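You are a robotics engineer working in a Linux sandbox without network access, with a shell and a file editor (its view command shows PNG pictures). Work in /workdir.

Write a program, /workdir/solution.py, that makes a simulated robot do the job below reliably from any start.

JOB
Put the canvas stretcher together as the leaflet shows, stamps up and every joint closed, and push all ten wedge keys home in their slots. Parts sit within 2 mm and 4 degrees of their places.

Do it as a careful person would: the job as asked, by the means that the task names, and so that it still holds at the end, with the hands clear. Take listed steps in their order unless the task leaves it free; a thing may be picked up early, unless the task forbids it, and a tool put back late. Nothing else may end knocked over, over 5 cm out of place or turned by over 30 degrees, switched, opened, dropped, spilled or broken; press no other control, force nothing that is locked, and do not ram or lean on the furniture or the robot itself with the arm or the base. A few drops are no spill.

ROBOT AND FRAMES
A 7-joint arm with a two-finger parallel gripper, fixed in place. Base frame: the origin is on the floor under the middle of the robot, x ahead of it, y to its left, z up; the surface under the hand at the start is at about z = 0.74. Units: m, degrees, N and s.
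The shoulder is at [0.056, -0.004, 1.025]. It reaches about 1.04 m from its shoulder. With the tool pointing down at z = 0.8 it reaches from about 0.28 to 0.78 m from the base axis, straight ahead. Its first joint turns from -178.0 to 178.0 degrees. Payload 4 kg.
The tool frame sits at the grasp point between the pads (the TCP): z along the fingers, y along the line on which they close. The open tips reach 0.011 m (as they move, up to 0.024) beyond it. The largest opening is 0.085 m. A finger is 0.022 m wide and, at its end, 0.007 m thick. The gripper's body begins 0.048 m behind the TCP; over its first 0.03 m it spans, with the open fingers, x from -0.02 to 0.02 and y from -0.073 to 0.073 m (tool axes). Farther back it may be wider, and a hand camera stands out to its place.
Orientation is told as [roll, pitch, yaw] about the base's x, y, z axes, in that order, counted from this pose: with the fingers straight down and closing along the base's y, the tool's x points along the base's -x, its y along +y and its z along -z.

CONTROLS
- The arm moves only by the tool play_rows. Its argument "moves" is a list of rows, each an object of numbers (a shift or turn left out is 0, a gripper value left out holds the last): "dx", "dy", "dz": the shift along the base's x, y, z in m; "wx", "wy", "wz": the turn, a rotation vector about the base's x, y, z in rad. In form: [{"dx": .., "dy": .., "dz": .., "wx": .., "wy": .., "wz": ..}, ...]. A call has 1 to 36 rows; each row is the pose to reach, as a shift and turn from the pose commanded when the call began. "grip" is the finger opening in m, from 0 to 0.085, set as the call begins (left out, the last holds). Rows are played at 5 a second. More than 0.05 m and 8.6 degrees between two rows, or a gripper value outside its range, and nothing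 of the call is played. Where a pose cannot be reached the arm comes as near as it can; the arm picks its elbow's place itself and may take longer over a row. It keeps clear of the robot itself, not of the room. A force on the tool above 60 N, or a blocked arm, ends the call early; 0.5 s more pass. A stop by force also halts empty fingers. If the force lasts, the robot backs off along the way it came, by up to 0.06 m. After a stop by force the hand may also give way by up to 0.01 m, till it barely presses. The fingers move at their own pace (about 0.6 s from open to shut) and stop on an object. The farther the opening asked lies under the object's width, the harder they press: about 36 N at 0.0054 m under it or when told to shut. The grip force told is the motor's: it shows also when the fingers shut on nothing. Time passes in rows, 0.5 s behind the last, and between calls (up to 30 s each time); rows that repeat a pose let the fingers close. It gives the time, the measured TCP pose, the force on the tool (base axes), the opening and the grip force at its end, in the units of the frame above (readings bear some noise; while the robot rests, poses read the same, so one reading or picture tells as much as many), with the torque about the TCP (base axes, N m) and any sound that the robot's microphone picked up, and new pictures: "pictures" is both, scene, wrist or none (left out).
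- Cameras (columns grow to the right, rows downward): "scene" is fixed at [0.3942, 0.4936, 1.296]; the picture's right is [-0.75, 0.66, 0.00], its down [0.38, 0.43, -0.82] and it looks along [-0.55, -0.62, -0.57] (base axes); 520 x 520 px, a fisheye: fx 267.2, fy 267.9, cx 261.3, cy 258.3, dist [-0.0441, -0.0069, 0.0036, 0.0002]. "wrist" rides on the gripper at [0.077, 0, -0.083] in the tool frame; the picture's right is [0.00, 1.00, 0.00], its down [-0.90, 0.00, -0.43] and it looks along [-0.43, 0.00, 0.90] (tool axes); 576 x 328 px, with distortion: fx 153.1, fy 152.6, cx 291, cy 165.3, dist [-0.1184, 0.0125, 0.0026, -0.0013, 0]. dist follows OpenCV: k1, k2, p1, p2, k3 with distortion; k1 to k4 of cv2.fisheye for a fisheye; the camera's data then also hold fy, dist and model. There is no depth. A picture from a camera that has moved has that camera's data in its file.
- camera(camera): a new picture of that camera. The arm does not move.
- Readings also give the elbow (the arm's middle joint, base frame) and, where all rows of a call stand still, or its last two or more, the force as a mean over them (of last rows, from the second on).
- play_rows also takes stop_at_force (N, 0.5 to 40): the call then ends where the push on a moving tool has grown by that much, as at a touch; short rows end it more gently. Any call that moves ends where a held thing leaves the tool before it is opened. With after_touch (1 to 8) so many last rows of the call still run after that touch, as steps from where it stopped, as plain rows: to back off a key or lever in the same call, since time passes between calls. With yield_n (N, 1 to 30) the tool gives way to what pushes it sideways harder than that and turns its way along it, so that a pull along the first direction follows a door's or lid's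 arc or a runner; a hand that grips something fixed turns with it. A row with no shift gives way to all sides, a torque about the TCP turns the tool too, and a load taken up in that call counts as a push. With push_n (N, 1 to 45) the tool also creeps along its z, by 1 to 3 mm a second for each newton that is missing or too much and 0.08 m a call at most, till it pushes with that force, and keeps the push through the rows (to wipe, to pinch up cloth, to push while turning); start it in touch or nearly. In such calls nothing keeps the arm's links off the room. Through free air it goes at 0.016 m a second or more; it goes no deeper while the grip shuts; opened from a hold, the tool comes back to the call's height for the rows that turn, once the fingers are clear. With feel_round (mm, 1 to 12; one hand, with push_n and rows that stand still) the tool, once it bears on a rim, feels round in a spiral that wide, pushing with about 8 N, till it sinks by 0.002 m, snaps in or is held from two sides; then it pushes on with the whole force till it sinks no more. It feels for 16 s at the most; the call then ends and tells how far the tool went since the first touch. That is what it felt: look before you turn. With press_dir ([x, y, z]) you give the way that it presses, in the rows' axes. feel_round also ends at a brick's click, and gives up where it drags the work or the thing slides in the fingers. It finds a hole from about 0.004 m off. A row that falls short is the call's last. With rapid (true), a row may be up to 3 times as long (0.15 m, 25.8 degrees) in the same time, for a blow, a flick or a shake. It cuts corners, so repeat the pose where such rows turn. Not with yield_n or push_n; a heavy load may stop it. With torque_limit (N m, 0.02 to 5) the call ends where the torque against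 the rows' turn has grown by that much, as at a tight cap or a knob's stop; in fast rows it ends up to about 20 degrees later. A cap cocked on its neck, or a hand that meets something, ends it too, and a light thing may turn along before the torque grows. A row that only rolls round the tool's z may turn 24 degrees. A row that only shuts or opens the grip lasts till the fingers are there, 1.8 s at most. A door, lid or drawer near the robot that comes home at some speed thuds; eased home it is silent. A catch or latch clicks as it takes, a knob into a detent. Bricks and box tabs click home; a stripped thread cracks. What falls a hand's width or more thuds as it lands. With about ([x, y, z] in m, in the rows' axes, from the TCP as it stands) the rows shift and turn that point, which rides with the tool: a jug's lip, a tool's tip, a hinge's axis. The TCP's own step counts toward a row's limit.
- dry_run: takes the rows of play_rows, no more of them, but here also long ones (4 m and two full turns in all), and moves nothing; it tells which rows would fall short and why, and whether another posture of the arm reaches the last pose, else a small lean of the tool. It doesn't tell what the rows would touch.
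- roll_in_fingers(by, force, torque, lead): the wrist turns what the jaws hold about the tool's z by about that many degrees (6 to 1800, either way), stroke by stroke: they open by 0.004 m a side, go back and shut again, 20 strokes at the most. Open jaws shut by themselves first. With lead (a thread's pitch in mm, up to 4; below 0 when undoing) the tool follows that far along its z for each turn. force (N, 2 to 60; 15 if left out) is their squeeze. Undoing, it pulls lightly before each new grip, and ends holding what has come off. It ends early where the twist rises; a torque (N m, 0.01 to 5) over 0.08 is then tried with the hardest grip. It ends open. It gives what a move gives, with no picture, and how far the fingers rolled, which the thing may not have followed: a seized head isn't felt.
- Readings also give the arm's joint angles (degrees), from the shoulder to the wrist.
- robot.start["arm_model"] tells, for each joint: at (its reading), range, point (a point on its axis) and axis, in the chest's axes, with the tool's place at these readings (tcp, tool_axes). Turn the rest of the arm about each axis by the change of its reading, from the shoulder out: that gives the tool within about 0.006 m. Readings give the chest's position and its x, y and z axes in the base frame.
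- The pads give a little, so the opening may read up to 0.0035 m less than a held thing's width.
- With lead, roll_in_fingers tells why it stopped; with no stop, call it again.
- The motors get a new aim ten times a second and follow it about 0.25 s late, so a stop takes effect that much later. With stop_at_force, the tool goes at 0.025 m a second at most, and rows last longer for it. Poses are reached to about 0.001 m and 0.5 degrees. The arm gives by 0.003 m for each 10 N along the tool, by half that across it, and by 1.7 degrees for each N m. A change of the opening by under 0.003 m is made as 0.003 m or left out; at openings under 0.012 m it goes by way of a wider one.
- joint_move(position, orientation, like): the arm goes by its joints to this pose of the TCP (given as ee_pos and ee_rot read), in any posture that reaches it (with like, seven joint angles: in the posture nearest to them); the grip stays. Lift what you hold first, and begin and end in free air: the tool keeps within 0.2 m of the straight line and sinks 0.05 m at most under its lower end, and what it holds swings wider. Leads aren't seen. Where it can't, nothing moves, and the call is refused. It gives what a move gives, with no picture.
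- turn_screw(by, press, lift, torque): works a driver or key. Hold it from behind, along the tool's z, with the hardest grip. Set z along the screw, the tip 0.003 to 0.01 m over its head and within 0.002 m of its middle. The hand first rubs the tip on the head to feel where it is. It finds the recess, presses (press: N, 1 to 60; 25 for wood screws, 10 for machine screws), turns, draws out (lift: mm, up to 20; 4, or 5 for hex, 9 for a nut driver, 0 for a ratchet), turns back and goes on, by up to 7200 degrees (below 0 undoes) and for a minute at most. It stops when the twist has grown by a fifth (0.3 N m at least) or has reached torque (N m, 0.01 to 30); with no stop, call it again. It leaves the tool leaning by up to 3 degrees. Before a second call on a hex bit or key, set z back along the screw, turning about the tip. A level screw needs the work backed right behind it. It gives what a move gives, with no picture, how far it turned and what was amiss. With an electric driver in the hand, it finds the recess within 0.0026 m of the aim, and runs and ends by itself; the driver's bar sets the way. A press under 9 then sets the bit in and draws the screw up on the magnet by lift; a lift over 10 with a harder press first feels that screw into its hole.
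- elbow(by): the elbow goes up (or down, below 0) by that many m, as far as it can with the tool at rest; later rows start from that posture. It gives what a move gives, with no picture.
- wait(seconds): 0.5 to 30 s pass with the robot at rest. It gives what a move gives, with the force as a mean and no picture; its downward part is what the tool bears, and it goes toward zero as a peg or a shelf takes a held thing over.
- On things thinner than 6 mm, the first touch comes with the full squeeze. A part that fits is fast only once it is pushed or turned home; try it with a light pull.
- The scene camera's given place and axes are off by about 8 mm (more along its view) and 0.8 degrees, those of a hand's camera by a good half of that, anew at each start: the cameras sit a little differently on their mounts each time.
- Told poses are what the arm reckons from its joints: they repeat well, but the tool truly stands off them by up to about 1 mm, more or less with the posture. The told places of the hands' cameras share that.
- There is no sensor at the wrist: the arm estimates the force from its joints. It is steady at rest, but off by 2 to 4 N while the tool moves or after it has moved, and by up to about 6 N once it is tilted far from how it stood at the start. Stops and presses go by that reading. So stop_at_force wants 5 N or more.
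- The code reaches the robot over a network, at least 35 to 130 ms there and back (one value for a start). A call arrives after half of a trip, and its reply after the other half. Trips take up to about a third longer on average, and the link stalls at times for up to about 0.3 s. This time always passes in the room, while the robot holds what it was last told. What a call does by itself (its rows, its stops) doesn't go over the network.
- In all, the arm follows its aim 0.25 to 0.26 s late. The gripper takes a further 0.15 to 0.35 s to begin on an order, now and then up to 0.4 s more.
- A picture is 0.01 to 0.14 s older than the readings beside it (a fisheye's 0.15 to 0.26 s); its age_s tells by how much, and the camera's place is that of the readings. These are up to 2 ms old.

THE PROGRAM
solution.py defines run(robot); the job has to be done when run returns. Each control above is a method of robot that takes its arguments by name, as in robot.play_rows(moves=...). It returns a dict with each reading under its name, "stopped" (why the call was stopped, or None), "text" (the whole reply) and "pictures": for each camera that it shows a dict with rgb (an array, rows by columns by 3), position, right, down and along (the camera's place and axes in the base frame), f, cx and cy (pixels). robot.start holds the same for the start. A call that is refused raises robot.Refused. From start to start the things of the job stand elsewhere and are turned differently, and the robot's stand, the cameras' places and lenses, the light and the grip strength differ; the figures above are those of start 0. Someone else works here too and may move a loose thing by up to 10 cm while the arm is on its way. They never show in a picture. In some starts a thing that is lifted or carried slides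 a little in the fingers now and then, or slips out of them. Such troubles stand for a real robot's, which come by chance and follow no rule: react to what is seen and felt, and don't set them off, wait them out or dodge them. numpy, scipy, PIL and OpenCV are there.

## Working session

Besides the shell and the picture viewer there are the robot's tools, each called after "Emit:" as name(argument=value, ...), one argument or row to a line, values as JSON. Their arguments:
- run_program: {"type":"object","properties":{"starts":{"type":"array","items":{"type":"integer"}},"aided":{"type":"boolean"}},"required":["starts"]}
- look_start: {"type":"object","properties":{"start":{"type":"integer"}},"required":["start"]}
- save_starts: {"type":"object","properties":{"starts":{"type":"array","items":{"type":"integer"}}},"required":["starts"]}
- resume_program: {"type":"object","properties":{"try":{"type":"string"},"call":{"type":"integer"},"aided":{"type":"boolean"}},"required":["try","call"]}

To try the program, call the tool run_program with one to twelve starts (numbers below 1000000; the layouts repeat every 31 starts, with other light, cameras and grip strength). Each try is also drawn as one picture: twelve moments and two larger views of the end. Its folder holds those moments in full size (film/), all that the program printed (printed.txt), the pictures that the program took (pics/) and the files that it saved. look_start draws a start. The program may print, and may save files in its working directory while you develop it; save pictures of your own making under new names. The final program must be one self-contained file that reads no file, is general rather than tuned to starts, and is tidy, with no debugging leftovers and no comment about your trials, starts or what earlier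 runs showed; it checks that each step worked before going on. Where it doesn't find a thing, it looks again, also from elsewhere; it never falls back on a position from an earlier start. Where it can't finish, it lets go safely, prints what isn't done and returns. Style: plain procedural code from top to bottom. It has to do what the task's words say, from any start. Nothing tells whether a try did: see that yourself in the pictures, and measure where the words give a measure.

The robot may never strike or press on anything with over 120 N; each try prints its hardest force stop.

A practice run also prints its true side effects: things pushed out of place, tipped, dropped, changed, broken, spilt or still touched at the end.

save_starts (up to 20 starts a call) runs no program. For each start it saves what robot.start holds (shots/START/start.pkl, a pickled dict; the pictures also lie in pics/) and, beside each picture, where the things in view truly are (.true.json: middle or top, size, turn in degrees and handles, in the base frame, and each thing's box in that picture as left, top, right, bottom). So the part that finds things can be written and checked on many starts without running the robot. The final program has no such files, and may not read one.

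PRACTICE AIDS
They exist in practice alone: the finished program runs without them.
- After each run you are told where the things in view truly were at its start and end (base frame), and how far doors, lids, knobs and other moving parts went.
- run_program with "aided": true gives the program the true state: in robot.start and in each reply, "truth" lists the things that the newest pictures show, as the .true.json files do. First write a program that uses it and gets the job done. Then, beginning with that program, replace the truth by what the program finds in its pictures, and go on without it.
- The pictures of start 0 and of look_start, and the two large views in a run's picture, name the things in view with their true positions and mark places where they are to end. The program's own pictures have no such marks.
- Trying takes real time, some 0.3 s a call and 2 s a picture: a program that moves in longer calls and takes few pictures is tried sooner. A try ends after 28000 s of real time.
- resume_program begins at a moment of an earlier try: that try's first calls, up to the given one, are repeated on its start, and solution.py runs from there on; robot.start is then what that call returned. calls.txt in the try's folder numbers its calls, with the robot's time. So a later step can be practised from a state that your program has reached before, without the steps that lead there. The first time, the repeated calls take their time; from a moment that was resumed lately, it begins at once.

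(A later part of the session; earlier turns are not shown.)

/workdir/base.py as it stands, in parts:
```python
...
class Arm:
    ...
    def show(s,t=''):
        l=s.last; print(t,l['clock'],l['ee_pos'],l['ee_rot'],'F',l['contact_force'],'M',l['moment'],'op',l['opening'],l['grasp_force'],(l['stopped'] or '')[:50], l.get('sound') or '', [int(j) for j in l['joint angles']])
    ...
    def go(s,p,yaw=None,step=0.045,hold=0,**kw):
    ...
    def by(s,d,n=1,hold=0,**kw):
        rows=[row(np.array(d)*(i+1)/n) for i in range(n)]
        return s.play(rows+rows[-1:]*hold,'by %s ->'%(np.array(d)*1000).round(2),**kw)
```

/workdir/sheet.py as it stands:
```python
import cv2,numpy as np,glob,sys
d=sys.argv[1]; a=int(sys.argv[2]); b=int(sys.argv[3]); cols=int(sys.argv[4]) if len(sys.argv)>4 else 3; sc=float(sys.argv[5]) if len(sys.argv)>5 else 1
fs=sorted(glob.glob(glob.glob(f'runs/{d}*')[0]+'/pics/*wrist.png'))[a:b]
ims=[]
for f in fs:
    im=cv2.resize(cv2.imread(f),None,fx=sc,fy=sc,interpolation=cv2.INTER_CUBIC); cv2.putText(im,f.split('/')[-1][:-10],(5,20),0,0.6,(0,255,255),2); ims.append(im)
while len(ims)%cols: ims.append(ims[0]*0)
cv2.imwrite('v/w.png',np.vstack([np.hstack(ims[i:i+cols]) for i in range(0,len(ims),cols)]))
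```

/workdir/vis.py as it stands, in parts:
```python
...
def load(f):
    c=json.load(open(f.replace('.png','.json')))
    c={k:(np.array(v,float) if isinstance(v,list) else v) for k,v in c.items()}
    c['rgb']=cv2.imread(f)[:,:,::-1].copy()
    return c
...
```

View /workdir/v/la.png

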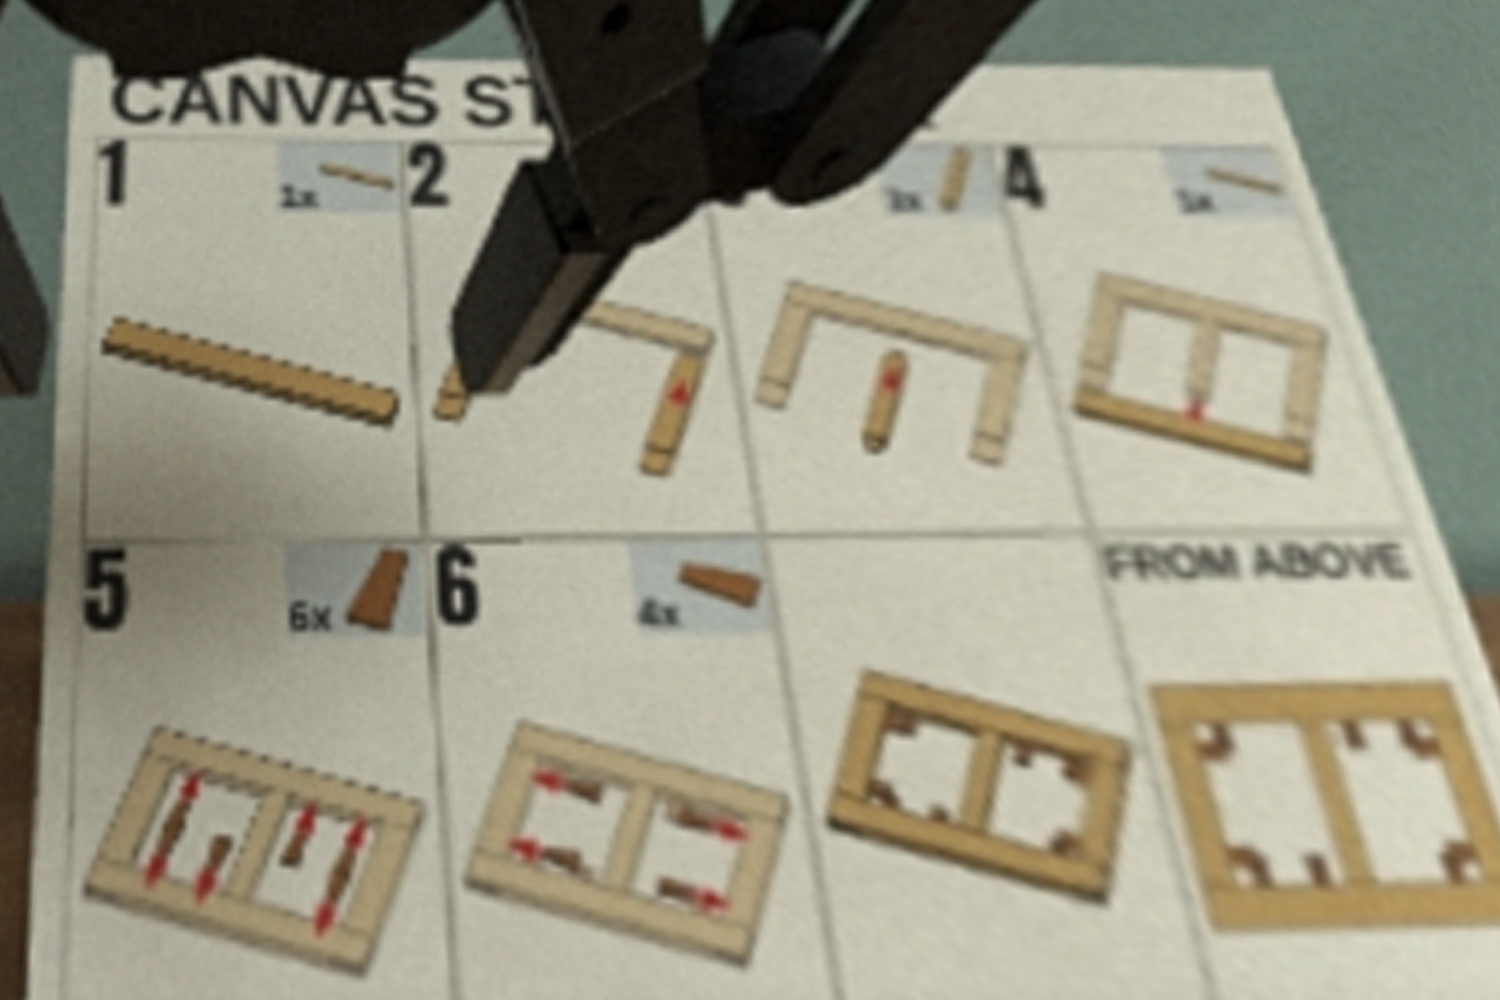

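View /workdir/v/lb.png

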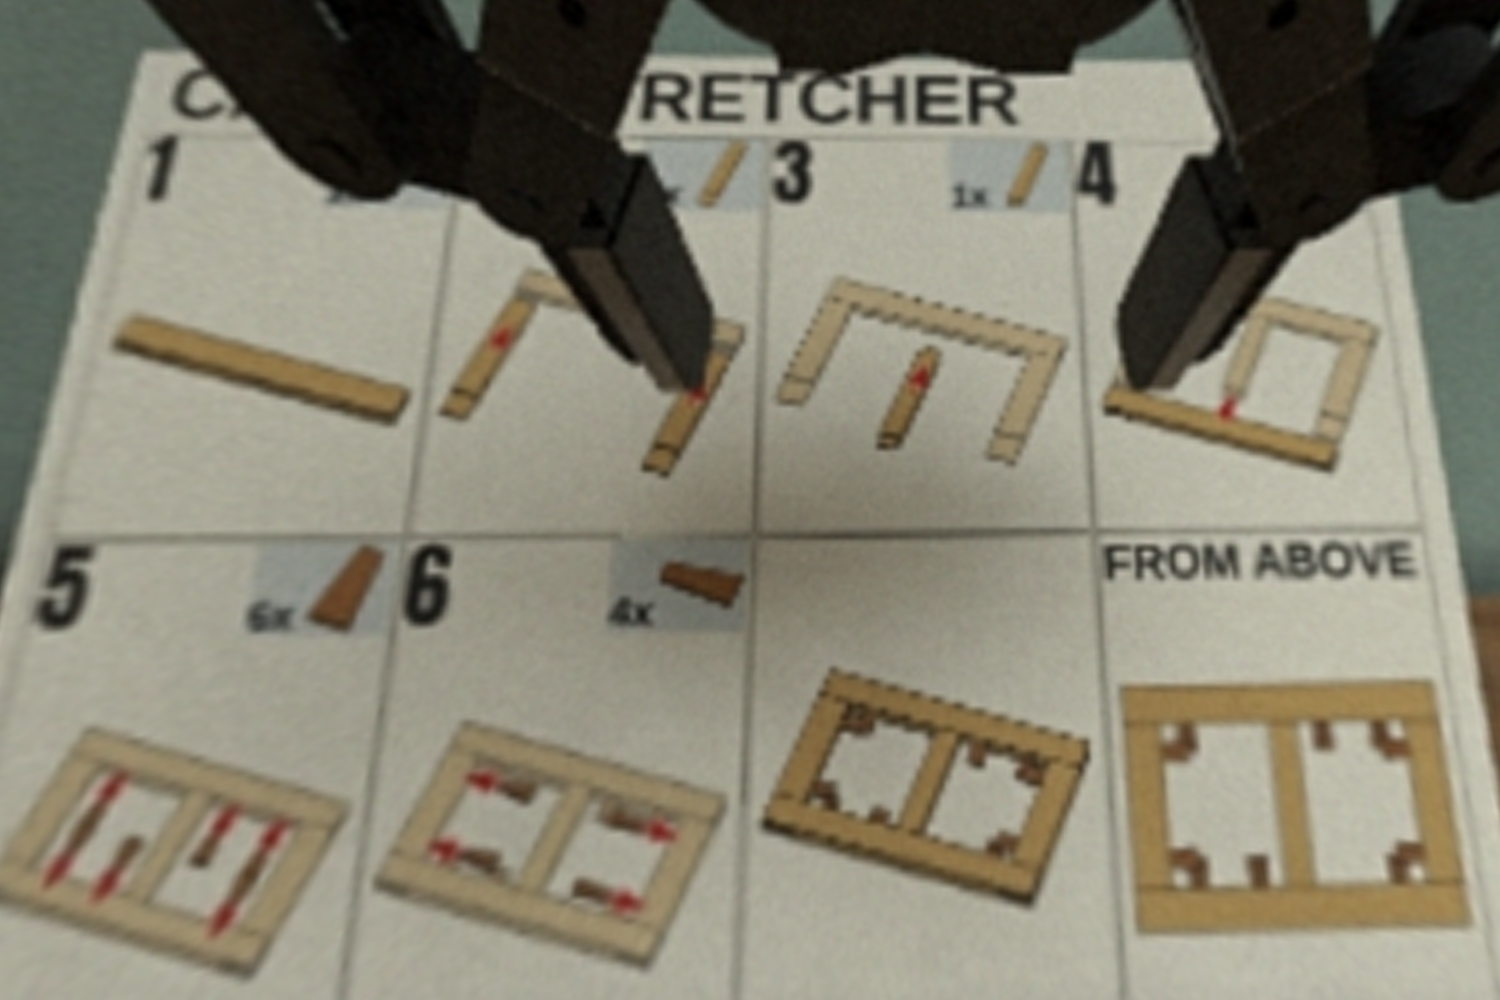

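View /workdir/v/lc.png

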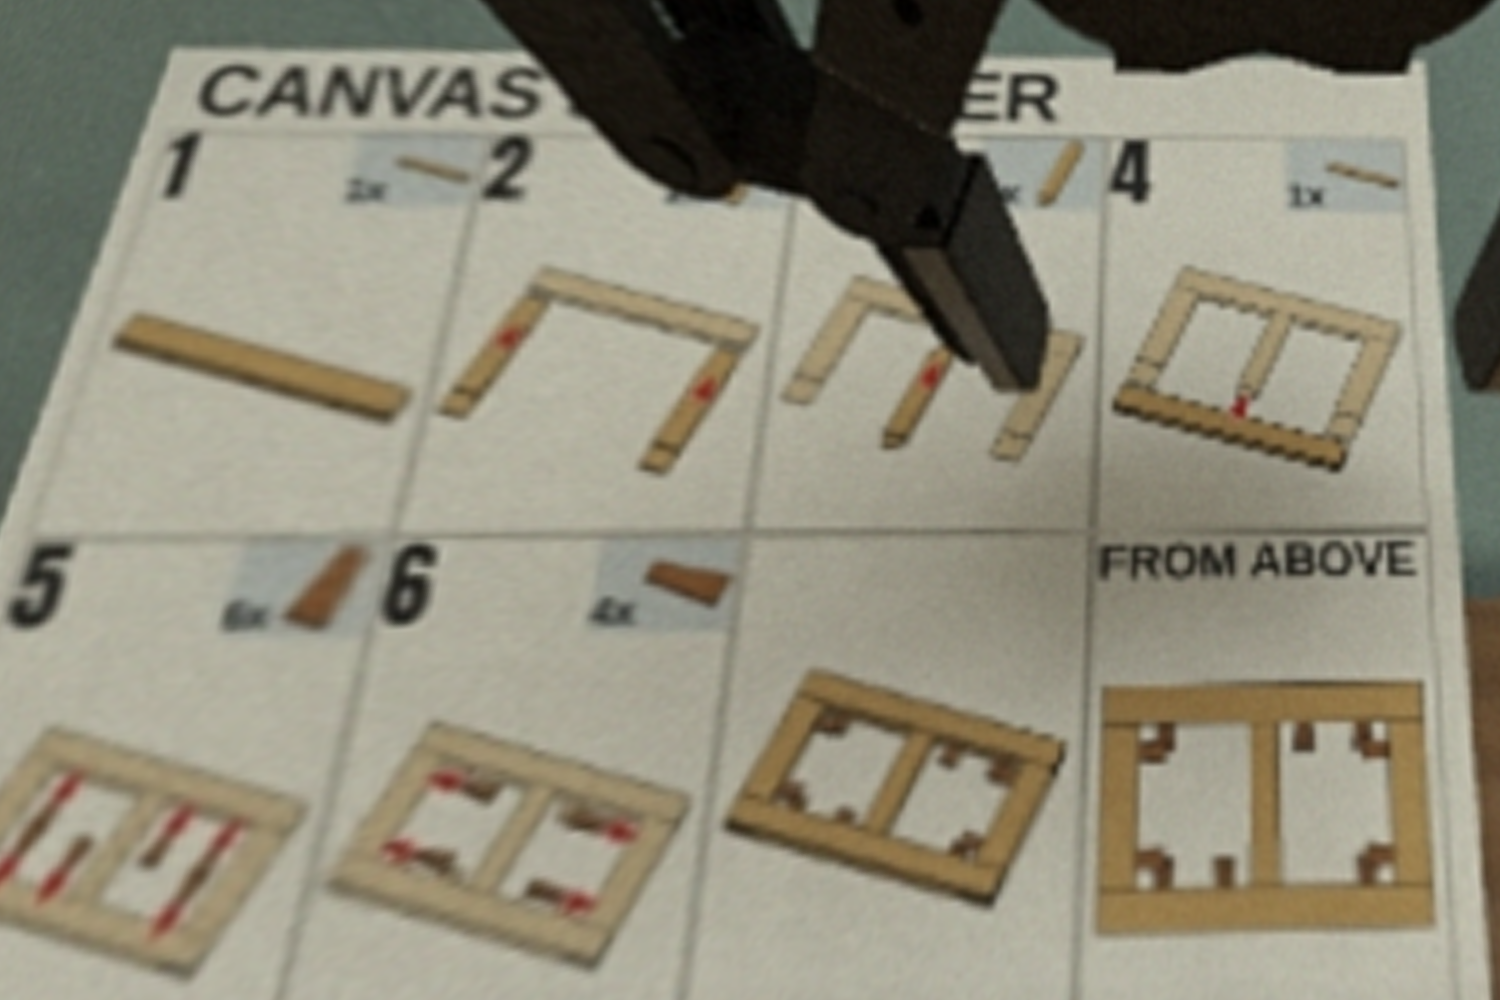

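```bash
cd /workdir; cp base.py solution.py; cat >> solution.py <<'E'
def run(robot):
    a=Arm(robot); a.show()
    def keys():
        for t in a.last.get('truth',[]):
            if t['name']=='wedge key' and abs(t['centre'][1]+0.177)<0.03 or 'bar' in t['name']: print('   ',t['name'],t['centre'],t['yaw'],t['tilt'],t['foot_top_z'])
    a.go([0.495,-0.177,0.82],180,grip=0.0,hold=3,pictures='wrist'); keys()
    a.go([0.495,-0.177,0.77],180)
    a.by([0,0,-0.012],2,stop_at_force=5); a.by([0,0,0.002])
    for k in range(40):
        a.by([0.002,0,0],pictures='wrist' if k%4==3 else 'none'); keys() if k%4==3 else 0
        if 'click' in a.last['text']: print(a.last['text'])
        if a.last['contact_force'][0]<-42: break
    a.by([-0.04,0,0],4,hold=1,pictures='wrist'); keys()
    a.by([0,0,0.06],2,pictures='wrist'); keys()
E
```

```text
(no output)
```

Emit:
resume_program(
  try="010_start1",
  call=157,
  aided=true,
)

```text
start 1: the program ran to its end; ended at 227 s after 46 calls; force stops 0; side effects: none; picture: runs/011_start1/film.png
truly, at the start (base frame, m): short stretcher bar middle [0.407, 0.026, 0.75], turned 18.0 degrees; short stretcher bar middle [0.449, -0.415, 0.75], turned 6.0 degrees; crossbar middle [0.38, 0.249, 0.75], turned -98.0 degrees; long stretcher bar middle [0.469, -0.324, 0.75], turned 172.0 degrees; wedge key middle [0.413, 0.407, 0.751], turned 180.0 degrees; wedge key middle [0.396, -0.511, 0.751], turned -20.0 degrees; wedge key middle [0.465, 0.407, 0.751], turned 180.0 degrees; wedge key middle [0.445, -0.528, 0.751], turned -20.0 degrees; wedge key middle [0.517, 0.407, 0.751], turned 180.0 degrees; wedge key middle [0.494, -0.546, 0.751], turned -20.0 degrees; wedge key middle [0.569, 0.407, 0.751],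 turned 180.0 degrees; wedge key middle [0.543, -0.564, 0.751], turned -20.0 degrees; wedge key middle [0.621, 0.407, 0.751], turned 180.0 degrees; wedge key middle [0.591, -0.581, 0.751], turned -20.0 degrees; long stretcher bar middle [0.57, -0.07, 0.75], turned -90.0 degrees; leaflet middle [0.81, 0.028, 0.873], turned -89.0 degrees
truly, at the end (base frame, m): short stretcher bar middle [0.47, 0.085, 0.75], turned 0.0 degrees; short stretcher bar middle [0.47, -0.227, 0.75], turned -180.0 degrees; crossbar middle [0.47, -0.071, 0.75], turned 0.0 degrees; long stretcher bar middle [0.371, -0.07, 0.75], turned 90.0 degrees; wedge key middle [0.547, -0.178, 0.746], turned -90.0 degrees; wedge key middle [0.396, -0.511, 0.751], turned -20.0 degrees; wedge key middle [0.465, 0.407, 0.751], turned 180.0 degrees; wedge key middle [0.445, -0.528, 0.751], turned -20.0 degrees; wedge key middle [0.517, 0.407, 0.751], turned 180.0 degrees; wedge key middle [0.494, -0.546, 0.751], turned -20.0 degrees; wedge key middle [0.569, 0.407, 0.751], turned 180.0 degrees; wedge key middle [0.543, -0.564, 0.751], turned -20.0 degrees; wedge key middle [0.621, 0.407, 0.751], turned 180.0 degrees; wedge key middle [0.591, -0.581, 0.751], turned -20.0 degrees; long stretcher bar middle [0.57, -0.071, 0.75], turned -90.0 degrees; leaflet middle [0.81, 0.028, 0.873], turned -89.0 degrees
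[-25.1, 2.4, 10.6] M [0.07, 0.77, 0.13] op 0.0 16.1   [-23, 49, -5, 88, 7, 50, 14]
    short stretcher bar [0.47, 0.085, 0.75] 0.0 0 [0.74, 0.76]
    short stretcher bar [0.47, -0.227, 0.75] -180.0 0 [0.74, 0.76]
    crossbar [0.47, -0.071, 0.75] 0.0 0 [0.74, 0.76]
    long stretcher bar [0.371, -0.07, 0.75] 90.0 0 [0.74, 0.76]
    wedge key [0.547, -0.178, 0.746] -90.0 2 [0.742, 0.749]
    long stretcher bar [0.57, -0.071, 0.75] -90.0 0 [0.74, 0.76]
by [2. 0. 0.] -> 221.0 [0.5152, -0.1778, 0.7642] [-1.3, -8.0, 179.7] F [-27.2, 1.8, 11.0] M [0.05, 0.8, 0.11] op 0.0 16.1   [-23, 49, -5, 87, 7, 51, 14]
by [2. 0. 0.] -> 221.7 [0.5153, -0.1778, 0.7643] [-1.3, -8.4, 179.7] F [-27.6, 0.9, 10.7] M [0.07, 0.83, 0.15] op 0.0 15.8   [-23, 49, -5, 87, 7, 51, 14]
by [2. 0. 0.] -> 222.5 [0.5154, -0.1779, 0.7643] [-1.4, -8.8, 179.7] F [-27.8, 1.2, 10.2] M [0.01, 0.78, 0.11] op 0.0 15.8   [-23, 49, -5, 86, 7, 52, 14]
by [2. 0. 0.] -> 223.2 [0.5155, -0.1779, 0.7643] [-1.4, -9.1, 179.7] F [-28.1, 0.0, 9.8] M [0.02, 0.79, 0.12] op 0.0 15.9   [-23, 50, -5, 86, 7, 53, 14]
    short stretcher bar [0.47, 0.085, 0.75] 0.0 0 [0.74, 0.76]
    short stretcher bar [0.47, -0.227, 0.75] -180.0 0 [0.74, 0.76]
    crossbar [0.47, -0.071, 0.75] 0.0 0 [0.74, 0.76]
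    long stretcher bar [0.371, -0.07, 0.75] 90.0 0 [0.74, 0.76]
    wedge key [0.547, -0.178, 0.746] -90.0 2 [0.742, 0.749]
    long stretcher bar [0.57, -0.071, 0.75] -90.0 0 [0.74, 0.76]
by [-40.   0.   0.] -> 224.8 [0.4984, -0.1777, 0.7639] [-1.0, -5.6, 179.8] F [1.7, -0.7, -0.2] M [0.26, 0.36, 0.1] op 0.0 21.2   [-24, 46, -5, 94, 7, 45, 15]
    short stretcher bar [0.47, 0.085, 0.75] 0.0 0 [0.74, 0.76]
    short stretcher bar [0.47, -0.227, 0.75] -180.0 0 [0.74, 0.76]
    crossbar [0.47, -0.071, 0.75] 0.0 0 [0.74, 0.76]
    long stretcher bar [0.371, -0.07, 0.75] 90.0 0 [0.74, 0.76]
    wedge key [0.547, -0.178, 0.746] -90.0 2 [0.743, 0.749]
    long stretcher bar [0.57, -0.071, 0.75] -90.0 0 [0.74, 0.76]
by [ 0.  0. 60.] -> 226.5 [0.4988, -0.1774, 0.8232] [-1.0, -5.6, 179.8] F [-1.2, 0.4, 0.0] M [0.11, -0.04, -0.05] op 0.0 20.9   [-25, 40, -6, 92, 6, 53, 16]
    short stretcher bar [0.47, 0.085, 0.75] 0.0 0 [0.74, 0.76]
    short stretcher bar [0.47, -0.227, 0.75] -180.0 0 [0.74, 0.76]
    crossbar [0.47, -0.071, 0.75] 0.0 0 [0.74, 0.76]
    long stretcher bar [0.371, -0.07, 0.75] 90.0 0 [0.74, 0.76]
    wedge key [0.547, -0.178, 0.746] -90.0 2 [0.743, 0.749]
    long stretcher bar [0.57, -0.071, 0.75] -90.0 0 [0.74, 0.76]
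```

```bash
cd /workdir; grep -v '^    ' runs/011_start1/printed.txt | cut -c1-150; grep 'wedge' runs/011_start1/printed.txt | head -20; python sheet.py 011 0 400 4 1
```

```text
 188.3 [0.5265, -0.1778, 0.8272] [0.1, 0.0, -179.7] F [1.0, -0.7, -0.6] M [0.33, 0.21, -0.13] op 0.0303 0.0   [-25, 39, -7, 92, 6, 47, 15]
go [ 0.495 -0.177  0.82 ] 180.0 -> 189.7 [0.4954, -0.1761, 0.8197] [0.1, 0.0, 179.8] F [0.4, 0.2, -1.0] M [0.22, 0.14, 0.0] op 0.0 21.3   [-26, 37, -7
go [ 0.495 -0.177  0.77 ] 180.0 -> 190.7 [0.4952, -0.1771, 0.7696] [0.1, -0.1, 179.8] F [0.7, -0.1, 0.3] M [0.24, 0.21, -0.01] op 0.0 20.9   [-26, 43,
by [  0.   0. -12.] -> 191.9 [0.4943, -0.1774, 0.7624] [0.1, 0.0, 179.8] F [0.8, -0.1, 1.4] M [0.17, 0.11, -0.09] op 0.0 21.5 stopped in row 2: the fo
by [0. 0. 2.] -> 192.7 [0.4956, -0.1771, 0.7647] [0.1, 0.0, 179.8] F [0.9, 0.4, 0.2] M [0.11, 0.13, -0.18] op 0.0 21.1   [-26, 43, -6, 101, 7, 35, 15]
by [2. 0. 0.] -> 193.4 [0.497, -0.177, 0.7648] [0.1, 0.0, 179.8] F [0.4, 0.4, 0.2] M [0.08, 0.1, -0.27] op 0.0 21.2   [-26, 43, -6, 101, 7, 35, 15]
by [2. 0. 0.] -> 194.2 [0.4992, -0.1774, 0.7646] [0.1, 0.0, 179.8] F [0.2, 0.5, 0.2] M [0.07, 0.11, -0.31] op 0.0 21.2   [-26, 43, -6, 100, 7, 35, 15]
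by [2. 0. 0.] -> 194.9 [0.501, -0.1771, 0.7646] [0.1, -0.1, 179.8] F [0.2, 0.3, 0.0] M [0.03, 0.04, -0.32] op 0.0 20.6   [-25, 44, -6, 100, 7, 36, 15]
by [2. 0. 0.] -> 195.7 [0.503, -0.1769, 0.7644] [0.1, 0.0, 179.8] F [0.4, 0.2, 0.1] M [0.01, 0.2, -0.19] op 0.0 21.2   [-25, 44, -6, 99, 7, 36, 15]
by [2. 0. 0.] -> 196.4 [0.505, -0.1776, 0.7646] [0.1, 0.0, 179.8] F [-0.1, -0.1, 0.1] M [-0.03, 0.1, -0.13] op 0.0 16.4   [-25, 44, -6, 99, 7, 36, 15]
by [2. 0. 0.] -> 197.2 [0.5072, -0.177, 0.7644] [0.1, 0.0, 179.8] F [-0.1, -0.6, -0.2] M [0.1, -0.02, -0.04] op 0.0 16.5   [-25, 44, -6, 99, 7, 36, 15
by [2. 0. 0.] -> 197.9 [0.5088, -0.1767, 0.7646] [0.1, 0.0, 179.8] F [0.1, -0.6, -0.3] M [0.15, -0.01, 0.03] op 0.0 20.9   [-25, 44, -6, 98, 7, 37, 15
by [2. 0. 0.] -> 198.7 [0.5106, -0.1774, 0.7642] [0.1, 0.0, 179.8] F [0.1, 0.1, -0.4] M [-0.03, 0.05, 0.03] op 0.0 21.2   [-25, 44, -6, 98, 7, 37, 15]
by [2. 0. 0.] -> 199.4 [0.5123, -0.1772, 0.7641] [0.1, -0.1, 179.8] F [-1.9, 0.3, 0.3] M [-0.01, -0.02, 0.01] op 0.0 15.8   [-25, 45, -6, 97, 7, 37, 1
by [2. 0. 0.] -> 200.2 [0.5124, -0.1773, 0.764] [0.1, -0.4, 179.7] F [-5.3, -0.1, 0.9] M [-0.06, 0.04, 0.03] op 0.0 16.6   [-25, 45, -6, 97, 7, 38, 15
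by [2. 0. 0.] -> 200.9 [0.5125, -0.1774, 0.764] [0.0, -0.6, 179.8] F [-7.2, 0.8, 1.9] M [-0.03, 0.09, 0.06] op 0.0 15.5   [-25, 45, -6, 97, 7, 38, 15]
by [2. 0. 0.] -> 201.7 [0.5126, -0.1774, 0.764] [0.0, -0.8, 179.7] F [-10.1, 0.6, 2.9] M [-0.04, 0.12, 0.07] op 0.0 16.3   [-25, 45, -5, 97, 7, 38, 15
by [2. 0. 0.] -> 202.4 [0.5127, -0.1775, 0.7639] [-0.3, -0.9, -180.0] F [-13.0, 0.4, 4.0] M [-0.07, 0.23, 0.04] op 0.0 16.2   [-25, 45, -6, 96, 7, 39,
by [2. 0. 0.] -> 203.2 [0.5128, -0.1776, 0.7637] [-0.4, -1.2, -179.9] F [-16.1, 1.5, 5.4] M [-0.06, 0.31, 0.05] op 0.0 15.9   [-25, 45, -6, 96, 7, 39,
by [2. 0. 0.] -> 203.9 [0.5128, -0.1776, 0.7636] [-0.4, -1.5, -180.0] F [-18.7, 1.2, 5.1] M [-0.06, 0.34, 0.06] op 0.0 15.9   [-25, 45, -6, 96, 7, 40,
by [2. 0. 0.] -> 204.7 [0.5129, -0.1776, 0.7637] [-0.4, -1.7, 180.0] F [-21.9, 1.0, 5.9] M [-0.05, 0.39, 0.06] op 0.0 16.3   [-25, 46, -6, 95, 7, 40, 
by [2. 0. 0.] -> 205.4 [0.5131, -0.1776, 0.7637] [-0.5, -2.0, 180.0] F [-25.4, 2.1, 7.5] M [-0.05, 0.46, 0.06] op 0.0 16.0   [-25, 46, -6, 95, 7, 41, 
by [2. 0. 0.] -> 206.2 [0.5132, -0.1776, 0.7637] [-0.5, -2.3, 179.9] F [-28.0, 1.7, 8.6] M [-0.04, 0.49, 0.07] op 0.0 16.8   [-25, 46, -6, 95, 7, 41, 
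by [2. 0. 0.] -> 206.9 [0.5133, -0.1776, 0.7638] [-0.5, -2.6, 179.9] F [-28.6, 0.9, 8.7] M [-0.07, 0.5, 0.06] op 0.0 16.2   [-24, 46, -5, 94, 7, 42, 1
by [2. 0. 0.] -> 207.7 [0.5134, -0.1777, 0.7638] [-0.6, -2.9, 179.9] F [-28.9, 1.0, 10.2] M [-0.09, 0.47, 0.11] op 0.0 16.0   [-24, 46, -6, 94, 7, 42,
by [2. 0. 0.] -> 208.4 [0.5137, -0.1777, 0.7638] [-0.6, -3.2, 179.9] F [-29.1, 0.1, 10.2] M [-0.11, 0.49, 0.14] op 0.0 16.0   [-24, 46, -5, 93, 7, 43,
by [2. 0. 0.] -> 209.2 [0.5137, -0.1777, 0.7638] [-0.6, -3.4, 179.9] F [-28.9, -0.5, 10.0] M [-0.12, 0.51, 0.14] op 0.0 15.8   [-24, 46, -5, 93, 7, 43
by [2. 0. 0.] -> 209.9 [0.5138, -0.1777, 0.7638] [-0.7, -3.8, 179.9] F [-28.4, -0.6, 10.0] M [-0.09, 0.59, 0.08] op 0.0 16.0   [-24, 47, -5, 93, 7, 44
by [2. 0. 0.] -> 210.7 [0.5141, -0.1777, 0.7641] [-0.7, -4.2, 179.9] F [-28.9, -1.6, 9.6] M [-0.11, 0.57, 0.07] op 0.0 16.4   [-24, 47, -5, 92, 7, 44,
by [2. 0. 0.] -> 211.4 [0.5142, -0.1777, 0.7641] [-0.8, -4.6, 179.9] F [-28.9, -1.5, 8.9] M [-0.1, 0.53, 0.09] op 0.0 16.1   [-24, 47, -5, 92, 7, 45, 
by [2. 0. 0.] -> 212.2 [0.5143, -0.1776, 0.7642] [-0.9, -4.9, 179.8] F [-29.2, -2.5, 8.4] M [-0.11, 0.57, 0.1] op 0.0 15.7   [-24, 47, -5, 91, 7, 46, 
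by [2. 0. 0.] -> 212.9 [0.5144, -0.1776, 0.7642] [-0.9, -5.2, 179.8] F [-29.6, -3.4, 8.3] M [-0.12, 0.59, 0.07] op 0.0 15.8   [-24, 47, -5, 91, 7, 46,
by [2. 0. 0.] -> 214.2 [0.5141, -0.1776, 0.7643] [-1.0, -5.8, 179.8] F [-1.4, 0.6, 1.2] M [0.01, 0.35, 0.06] op 0.0 15.8 stopped in row 1: the arm was
by [2. 0. 0.] -> 215.0 [0.5143, -0.1777, 0.7643] [-1.0, -6.0, 179.8] F [-4.5, 1.3, 1.2] M [0.04, 0.43, 0.03] op 0.0 16.1   [-24, 48, -5, 90, 7, 47, 15
by [2. 0. 0.] -> 215.7 [0.5145, -0.1777, 0.7643] [-1.1, -6.3, 179.8] F [-7.8, 1.3, 2.7] M [0.04, 0.47, 0.05] op 0.0 15.8   [-24, 48, -5, 90, 7, 48, 15
by [2. 0. 0.] -> 216.4 [0.5145, -0.1777, 0.7643] [-1.1, -6.4, 179.8] F [-9.1, 1.0, 2.9] M [0.03, 0.51, 0.05] op 0.0 16.3   [-24, 48, -5, 89, 7, 48, 14
by [2. 0. 0.] -> 217.2 [0.5146, -0.1777, 0.7644] [-1.1, -6.7, 179.8] F [-11.5, 0.4, 4.0] M [0.04, 0.53, 0.04] op 0.0 15.9   [-23, 48, -5, 89, 7, 48, 1
by [2. 0. 0.] -> 218.0 [0.5147, -0.1778, 0.7644] [-1.2, -6.9, 179.8] F [-15.5, 1.7, 7.3] M [0.07, 0.58, 0.08] op 0.0 16.1   [-23, 48, -5, 89, 7, 49, 1
by [2. 0. 0.] -> 218.7 [0.5148, -0.1778, 0.7644] [-1.2, -7.2, 179.8] F [-18.9, 1.6, 8.4] M [0.05, 0.66, 0.08] op 0.0 16.3   [-23, 48, -5, 88, 7, 49, 1
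by [2. 0. 0.] -> 219.5 [0.515, -0.1778, 0.7644] [-1.2, -7.5, 179.7] F [-22.1, 1.4, 9.5] M [0.05, 0.71, 0.09] op 0.0 16.0   [-23, 49, -5, 88, 7, 50, 14
by [2. 0. 0.] -> 220.2 [0.5151, -0.1778, 0.7644] [-1.3, -7.8, 179.8] F [-25.1, 2.4, 10.6] M [0.07, 0.77, 0.13] op 0.0 16.1   [-23, 49, -5, 88, 7, 50, 
by [2. 0. 0.] -> 221.0 [0.5152, -0.1778, 0.7642] [-1.3, -8.0, 179.7] F [-27.2, 1.8, 11.0] M [0.05, 0.8, 0.11] op 0.0 16.1   [-23, 49, -5, 87, 7, 51, 1
by [2. 0. 0.] -> 221.7 [0.5153, -0.1778, 0.7643] [-1.3, -8.4, 179.7] F [-27.6, 0.9, 10.7] M [0.07, 0.83, 0.15] op 0.0 15.8   [-23, 49, -5, 87, 7, 51, 
by [2. 0. 0.] -> 222.5 [0.5154, -0.1779, 0.7643] [-1.4, -8.8, 179.7] F [-27.8, 1.2, 10.2] M [0.01, 0.78, 0.11] op 0.0 15.8   [-23, 49, -5, 86, 7, 52, 
by [2. 0. 0.] -> 223.2 [0.5155, -0.1779, 0.7643] [-1.4, -9.1, 179.7] F [-28.1, 0.0, 9.8] M [0.02, 0.79, 0.12] op 0.0 15.9   [-23, 50, -5, 86, 7, 53, 1
by [-40.   0.   0.] -> 224.8 [0.4984, -0.1777, 0.7639] [-1.0, -5.6, 179.8] F [1.7, -0.7, -0.2] M [0.26, 0.36, 0.1] op 0.0 21.2   [-24, 46, -5, 94, 7, 
by [ 0.  0. 60.] -> 226.5 [0.4988, -0.1774, 0.8232] [-1.0, -5.6, 179.8] F [-1.2, 0.4, 0.0] M [0.11, -0.04, -0.05] op 0.0 20.9   [-25, 40, -6, 92, 6, 5
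    wedge key [0.54, -0.178, 0.745] -90.0 3 [0.741, 0.749]
    wedge key [0.54, -0.178, 0.745] -90.0 3 [0.741, 0.749]
    wedge key [0.546, -0.178, 0.746] -90.0 2 [0.742, 0.749]
    wedge key [0.547, -0.178, 0.746] -90.0 2 [0.743, 0.749]
    wedge key [0.547, -0.178, 0.746] -90.0 2 [0.743, 0.749]
    wedge key [0.547, -0.178, 0.746] -90.0 2 [0.742, 0.749]
    wedge key [0.547, -0.178, 0.746] -90.0 2 [0.742, 0.749]
    wedge key [0.547, -0.178, 0.746] -90.0 2 [0.743, 0.749]
    wedge key [0.547, -0.178, 0.746] -90.0 2 [0.743, 0.749]
    wedge key [0.547, -0.178, 0.746] -90.0 2 [0.742, 0.749]
    wedge key [0.547, -0.178, 0.746] -90.0 2 [0.742, 0.749]
    wedge key [0.547, -0.178, 0.746] -90.0 2 [0.743, 0.749]
    wedge key [0.547, -0.178, 0.746] -90.0 2 [0.743, 0.749]
```

View /workdir/runs/011_start1/film.png

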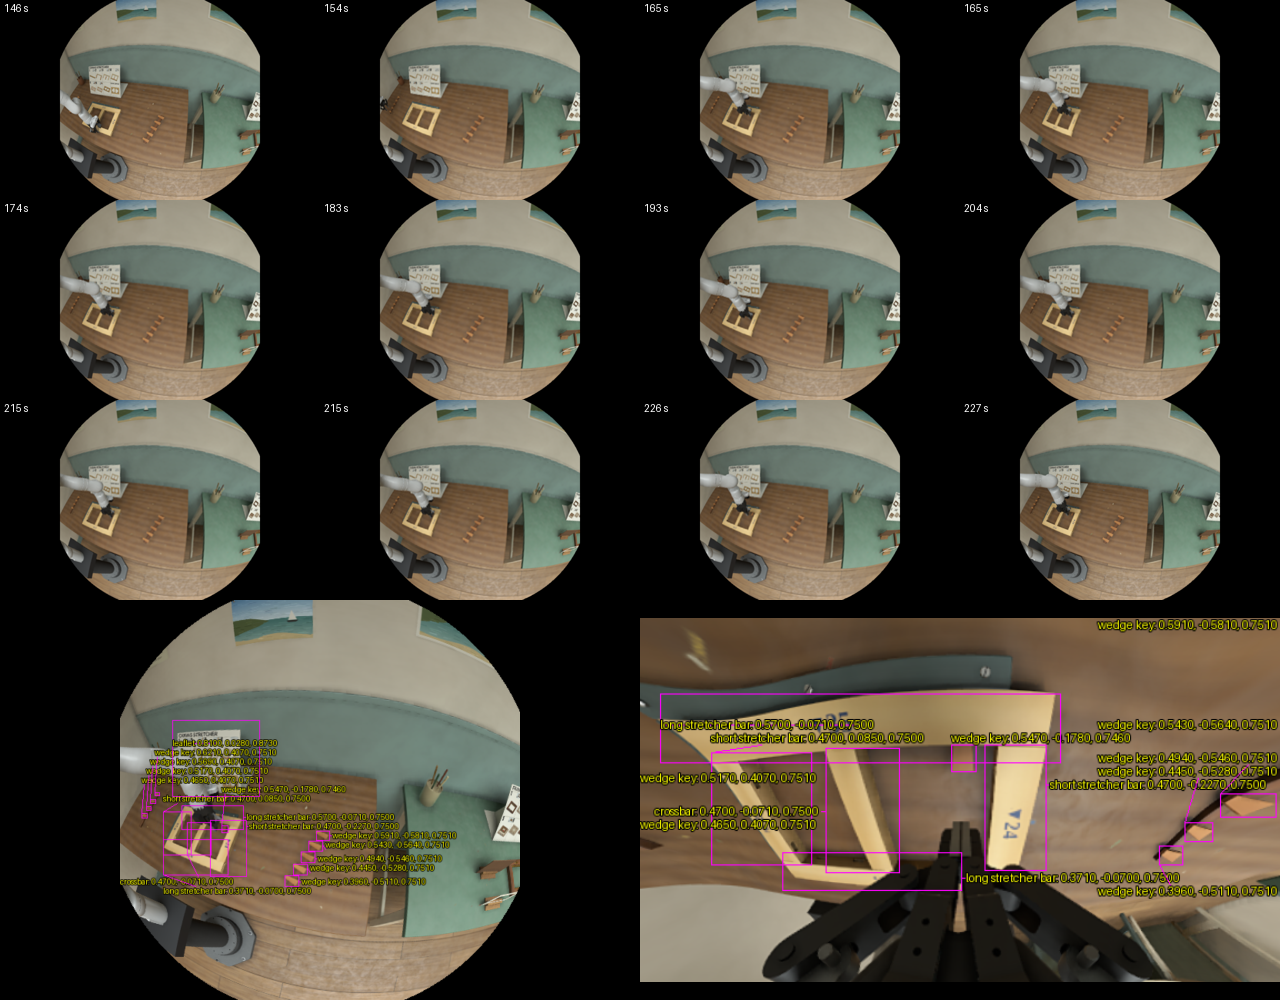

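```bash
cd /workdir; cat > m5.py <<'E'
import cv2,numpy as np
from scipy.optimize import least_squares
from scipy.ndimage import gaussian_filter,map_coordinates
im=cv2.imread('v/lc.png')[:,:,::-1].astype(float)
src=np.float32([[1103,686],[1421,682],[1434,928],[1097,934]])
dst=np.float32([[0,0],[350,0],[350,240],[0,240]])*4+80
H=cv2.getPerspectiveTransform(src,dst)
r=cv2.warpPerspective(im,H,(1560,1120),flags=cv2.INTER_CUBIC)
o=np.clip(r,0,255).astype(np.uint8).copy()
for x in range(0,351,10):
    o[60:75,80+4*x]=255,0,0
    if x%50==0: cv2.putText(o,str(x),(70+4*x,55),0,0.5,(255,0,0),1)
for y in range(0,241,10):
    o[80+4*y,60:75]=255,0,0
    if y%20==0: cv2.putText(o,str(y),(20,85+4*y),0,0.5,(255,0,0),1)
cv2.imwrite('v/a.png',o[:,:,::-1])
b=r[...,2]
for name,x in (('key',218),('gap',250),('keylow',132),('gaplow',100)):
    p=b[:,80+4*x-12:80+4*x+12].mean(1)
    g=np.gradient(gaussian_filter(p,2))
    idx=[i for i in range(5,len(g)-5) if abs(g[i])>0.8 and abs(g[i])==abs(g[i-5:i+6]).max()]
    print(name,[((i-80)/4,round(g[i],1)) for i in idx])
E
python m5.py
```

```text
key [(-4.5, np.float64(-4.4)), (5.25, np.float64(1.2)), (38.25, np.float64(-1.3)), (69.75, np.float64(4.3)), (74.75, np.float64(1.0)), (194.0, np.float64(-2.5)), (235.0, np.float64(1.4)), (240.25, np.float64(2.6))]
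gap [(-4.0, np.float64(-4.4)), (2.5, np.float64(1.2)), (38.5, np.float64(3.2)), (40.5, np.float64(3.1)), (194.75, np.float64(-2.7)), (241.0, np.float64(2.7))]
keylow [(-3.0, np.float64(-2.0)), (1.75, np.float64(-1.3)), (35.75, np.float64(1.5)), (39.25, np.float64(2.1)), (43.5, np.float64(1.6)), (169.0, np.float64(-4.1)), (199.0, np.float64(1.1)), (200.75, np.float64(1.2)), (233.5, np.float64(0.8)), (238.0, np.float64(2.0)), (240.0, np.float64(2.1)), (242.0, np.float64(2.1)), (247.0, np.float64(0.8))]
gaplow [(-2.5, np.float64(-1.8)), (1.25, np.float64(-1.9)), (35.25, np.float64(1.1)), (39.5, np.float64(1.8)), (43.5, np.float64(2.0)), (191.75, np.float64(-1.2)), (196.5, np.float64(-2.6)), (237.75, np.float64(1.7)), (242.0, np.float64(2.1))]
```

View /workdir/v/a.png

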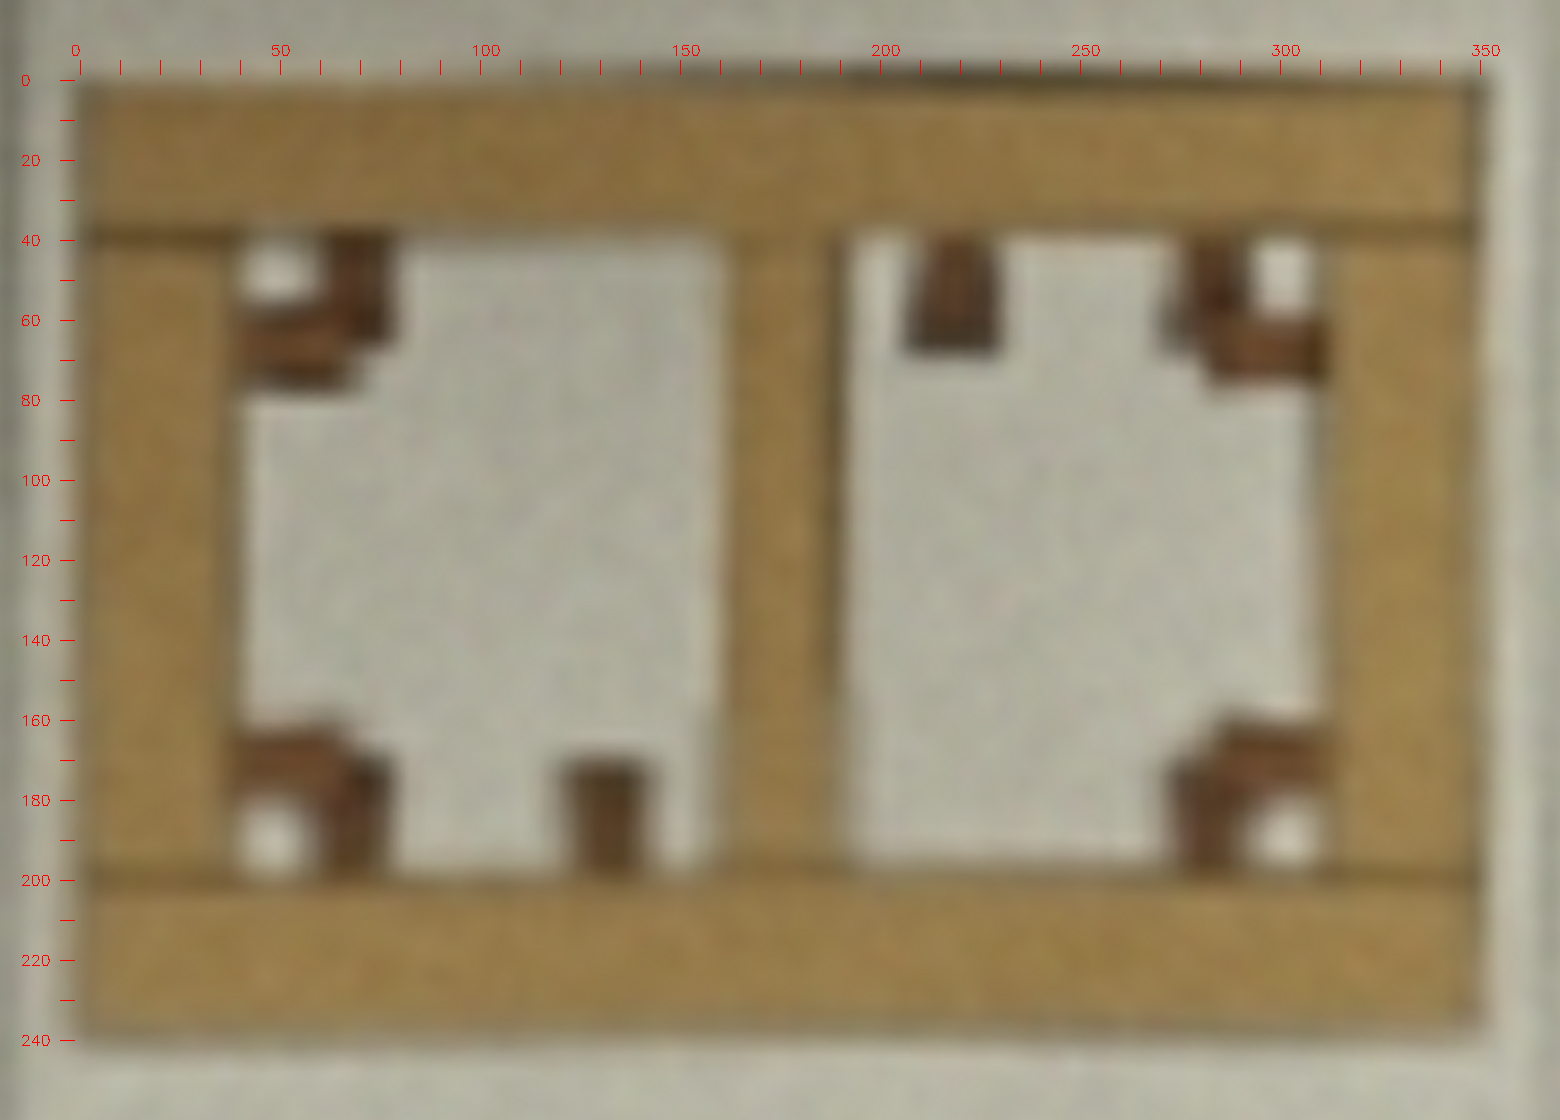

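```bash
cd /workdir; cat > lay.py <<'E'
import json,glob,pickle,numpy as np,cv2
def truth(k):
    T={}
    for f in glob.glob(f'shots/{k}/pics/*.true.json'):
        for t in json.load(open(f))['things']: T[(t['name'],tuple(t['centre']))]=t
    return list(T.values())
if __name__=='__main__':
    ims=[]
    for k in range(16):
        s=pickle.load(open(f'shots/{k}/start.pkl','rb'))
        im=np.full((330,480,3),255,np.uint8); sc=250
        f=lambda p:(int(240-p[1]*sc),int(280-p[0]*sc))
        for r in (0.28,0.73): cv2.circle(im,f((0.056,0)),int(r*sc),(200,200,200))
        cv2.circle(im,f((0,0)),4,(0,0,0),-1); cv2.circle(im,f(s['ee_pos']),4,(255,0,255),-1)
        cv2.circle(im,f(s['pictures']['scene']['position']),4,(0,160,0),-1)
        T=truth(k)
        for t in T:
            a=np.radians(t['yaw']);ex=np.array([np.cos(a),np.sin(a)]);ey=np.array([-ex[1],ex[0]]);c=np.array(t['centre'][:2]);l,w=t['size'][:2]
            col={'wedge key':(0,0,255),'leaflet':(150,150,150)}.get(t['name'],(0,120,160))
            cv2.polylines(im,[np.array([f(c+ex*l/2*i+ey*w/2*j) for i,j in((1,1),(1,-1),(-1,-1),(-1,1))])],True,col)
            if 'stretcher' in t['name']: cv2.line(im,f(c),f(c-ey*0.04),(255,0,0))
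        cv2.putText(im,f"{k} n={len(T)} z={s['ee_pos'][2]:.2f}",(5,15),0,0.5,(0,0,0))
        cv2.rectangle(im,(0,0),(479,329),(0,0,0)); ims.append(im)
        lf=[t for t in T if t['name']=='leaflet']
        print(k,s['ee_pos'],s['ee_rot'],s['joint angles'],s['chest position'],[(t['centre'],t['yaw']) for t in lf],set(t['name'] for t in T)-{'wedge key','leaflet','crossbar','long stretcher bar','short stretcher bar'})
    cv2.imwrite('v/a.png',np.vstack([np.hstack(ims[i:i+4]) for i in range(0,16,4)]))
E
python lay.py
```

```text
0 [0.3821, -0.3179, 1.0373] [0.1, 0.0, 0.0] [-43.0, 20.3, 2.7, 83.0, -1.0, 76.7, -134.3] [-0.0001, 0.0, 1.0248] [([0.677, -0.58, 0.873], -140.0)] set()
1 [0.4532, 0.083, 1.0546] [0.2, 0.0, 0.0] [-32.1, 24.8, -65.1, 88.4, 22.4, 81.2, 145.6] [-0.0001, 0.0, 1.0246] [([0.81, 0.028, 0.873], -89.0)] set()
2 [0.444, 0.1195, 1.0898] [0.0, 0.0, 0.1] [-27.4, 24.6, -68.2, 82.9, 22.8, 87.7, 140.2] [0.0002, 0.0002, 1.0249] [] set()
3 [0.5072, -0.1966, 0.9845] [-0.2, -0.1, 0.1] [-0.1, 29.9, 38.3, 83.5, -18.8, 72.9, -139.8] [0.0002, -0.0001, 1.0248] [] {'key rest'}
4 [0.1965, -0.4158, 1.0531] [0.0, 0.0, 0.0] [-71.3, 17.9, 1.0, 83.6, -0.3, 78.5, -107.6] [-0.0, 0.0002, 1.0248] [([0.503, -0.573, 0.873], -138.0)] set()
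5 [0.2837, 0.362, 1.0778] [0.0, 0.0, 0.0] [57.4, 15.7, -0.9, 82.1, 0.2, 82.2, 121.6] [-0.0001, -0.0001, 1.0247] [] {'key rest'}
6 [0.0991, -0.363, 1.0807] [0.0, 0.0, 0.0] [-83.8, 7.5, 0.3, 92.0, 0.0, 80.5, -95.9] [-0.0001, -0.0001, 1.0248] [] set()
7 [0.3754, -0.2651, 1.0003] [0.0, 0.0, 0.0] [-29.0, 16.7, 14.7, 95.8, -4.5, 68.2, -135.1] [-0.0001, 0.0, 1.0248] [] {'key rest'}
8 [0.2744, -0.3689, 1.0856] [0.0, 0.0, 0.0] [-59.8, 15.8, 0.3, 80.6, -0.1, 83.6, -119.9] [-0.0001, -0.0001, 1.0249] [] {'key rest'}
9 [0.433, -0.1553, 1.0662] [0.0, -0.1, 0.0] [-4.6, 13.2, 23.5, 88.5, -5.3, 79.3, -151.5] [0.0003, 0.0001, 1.0249] [] {'key rest'}
10 [0.4575, 0.2937, 1.0453] [0.1, -0.1, 0.0] [30.1, 26.3, -10.3, 72.8, 4.6, 81.1, 140.0] [0.0001, -0.0001, 1.025] [] {'key rest'}
11 [0.2173, -0.4195, 0.9995] [0.0, 0.0, 0.0] [-69.3, 21.2, 0.5, 88.8, -0.2, 69.9, -110.2] [0.0002, 0.0001, 1.025] [] {'key rest'}
12 [0.095, -0.45, 1.0603] [0.0, 0.0, 0.0] [-76.7, 19.6, 13.2, 80.2, -4.4, 80.7, -90.2] [0.0, -0.0002, 1.0248] [] {'key rest'}
13 [0.261, -0.3535, 1.0057] [0.0, 0.0, 0.0] [-58.1, 15.6, 3.2, 95.8, -0.9, 68.6, -118.5] [-0.0001, -0.0001, 1.0248] [] {'key rest'}
14 [0.456, 0.0601, 1.0838] [0.0, 0.0, 0.0] [-34.2, 22.4, -62.7, 84.1, 19.8, 85.5, 151.7] [-0.0001, 0.0, 1.0247] [] {'key rest'}
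15 [0.3098, -0.3906, 1.0553] [0.0, -0.1, 0.0] [-43.1, 21.8, 22.0, 78.7, -8.2, 81.0, -115.0] [-0.0, 0.0002, 1.0249] [([0.574, -0.48, 0.873], -134.0)] {'key rest'}
```

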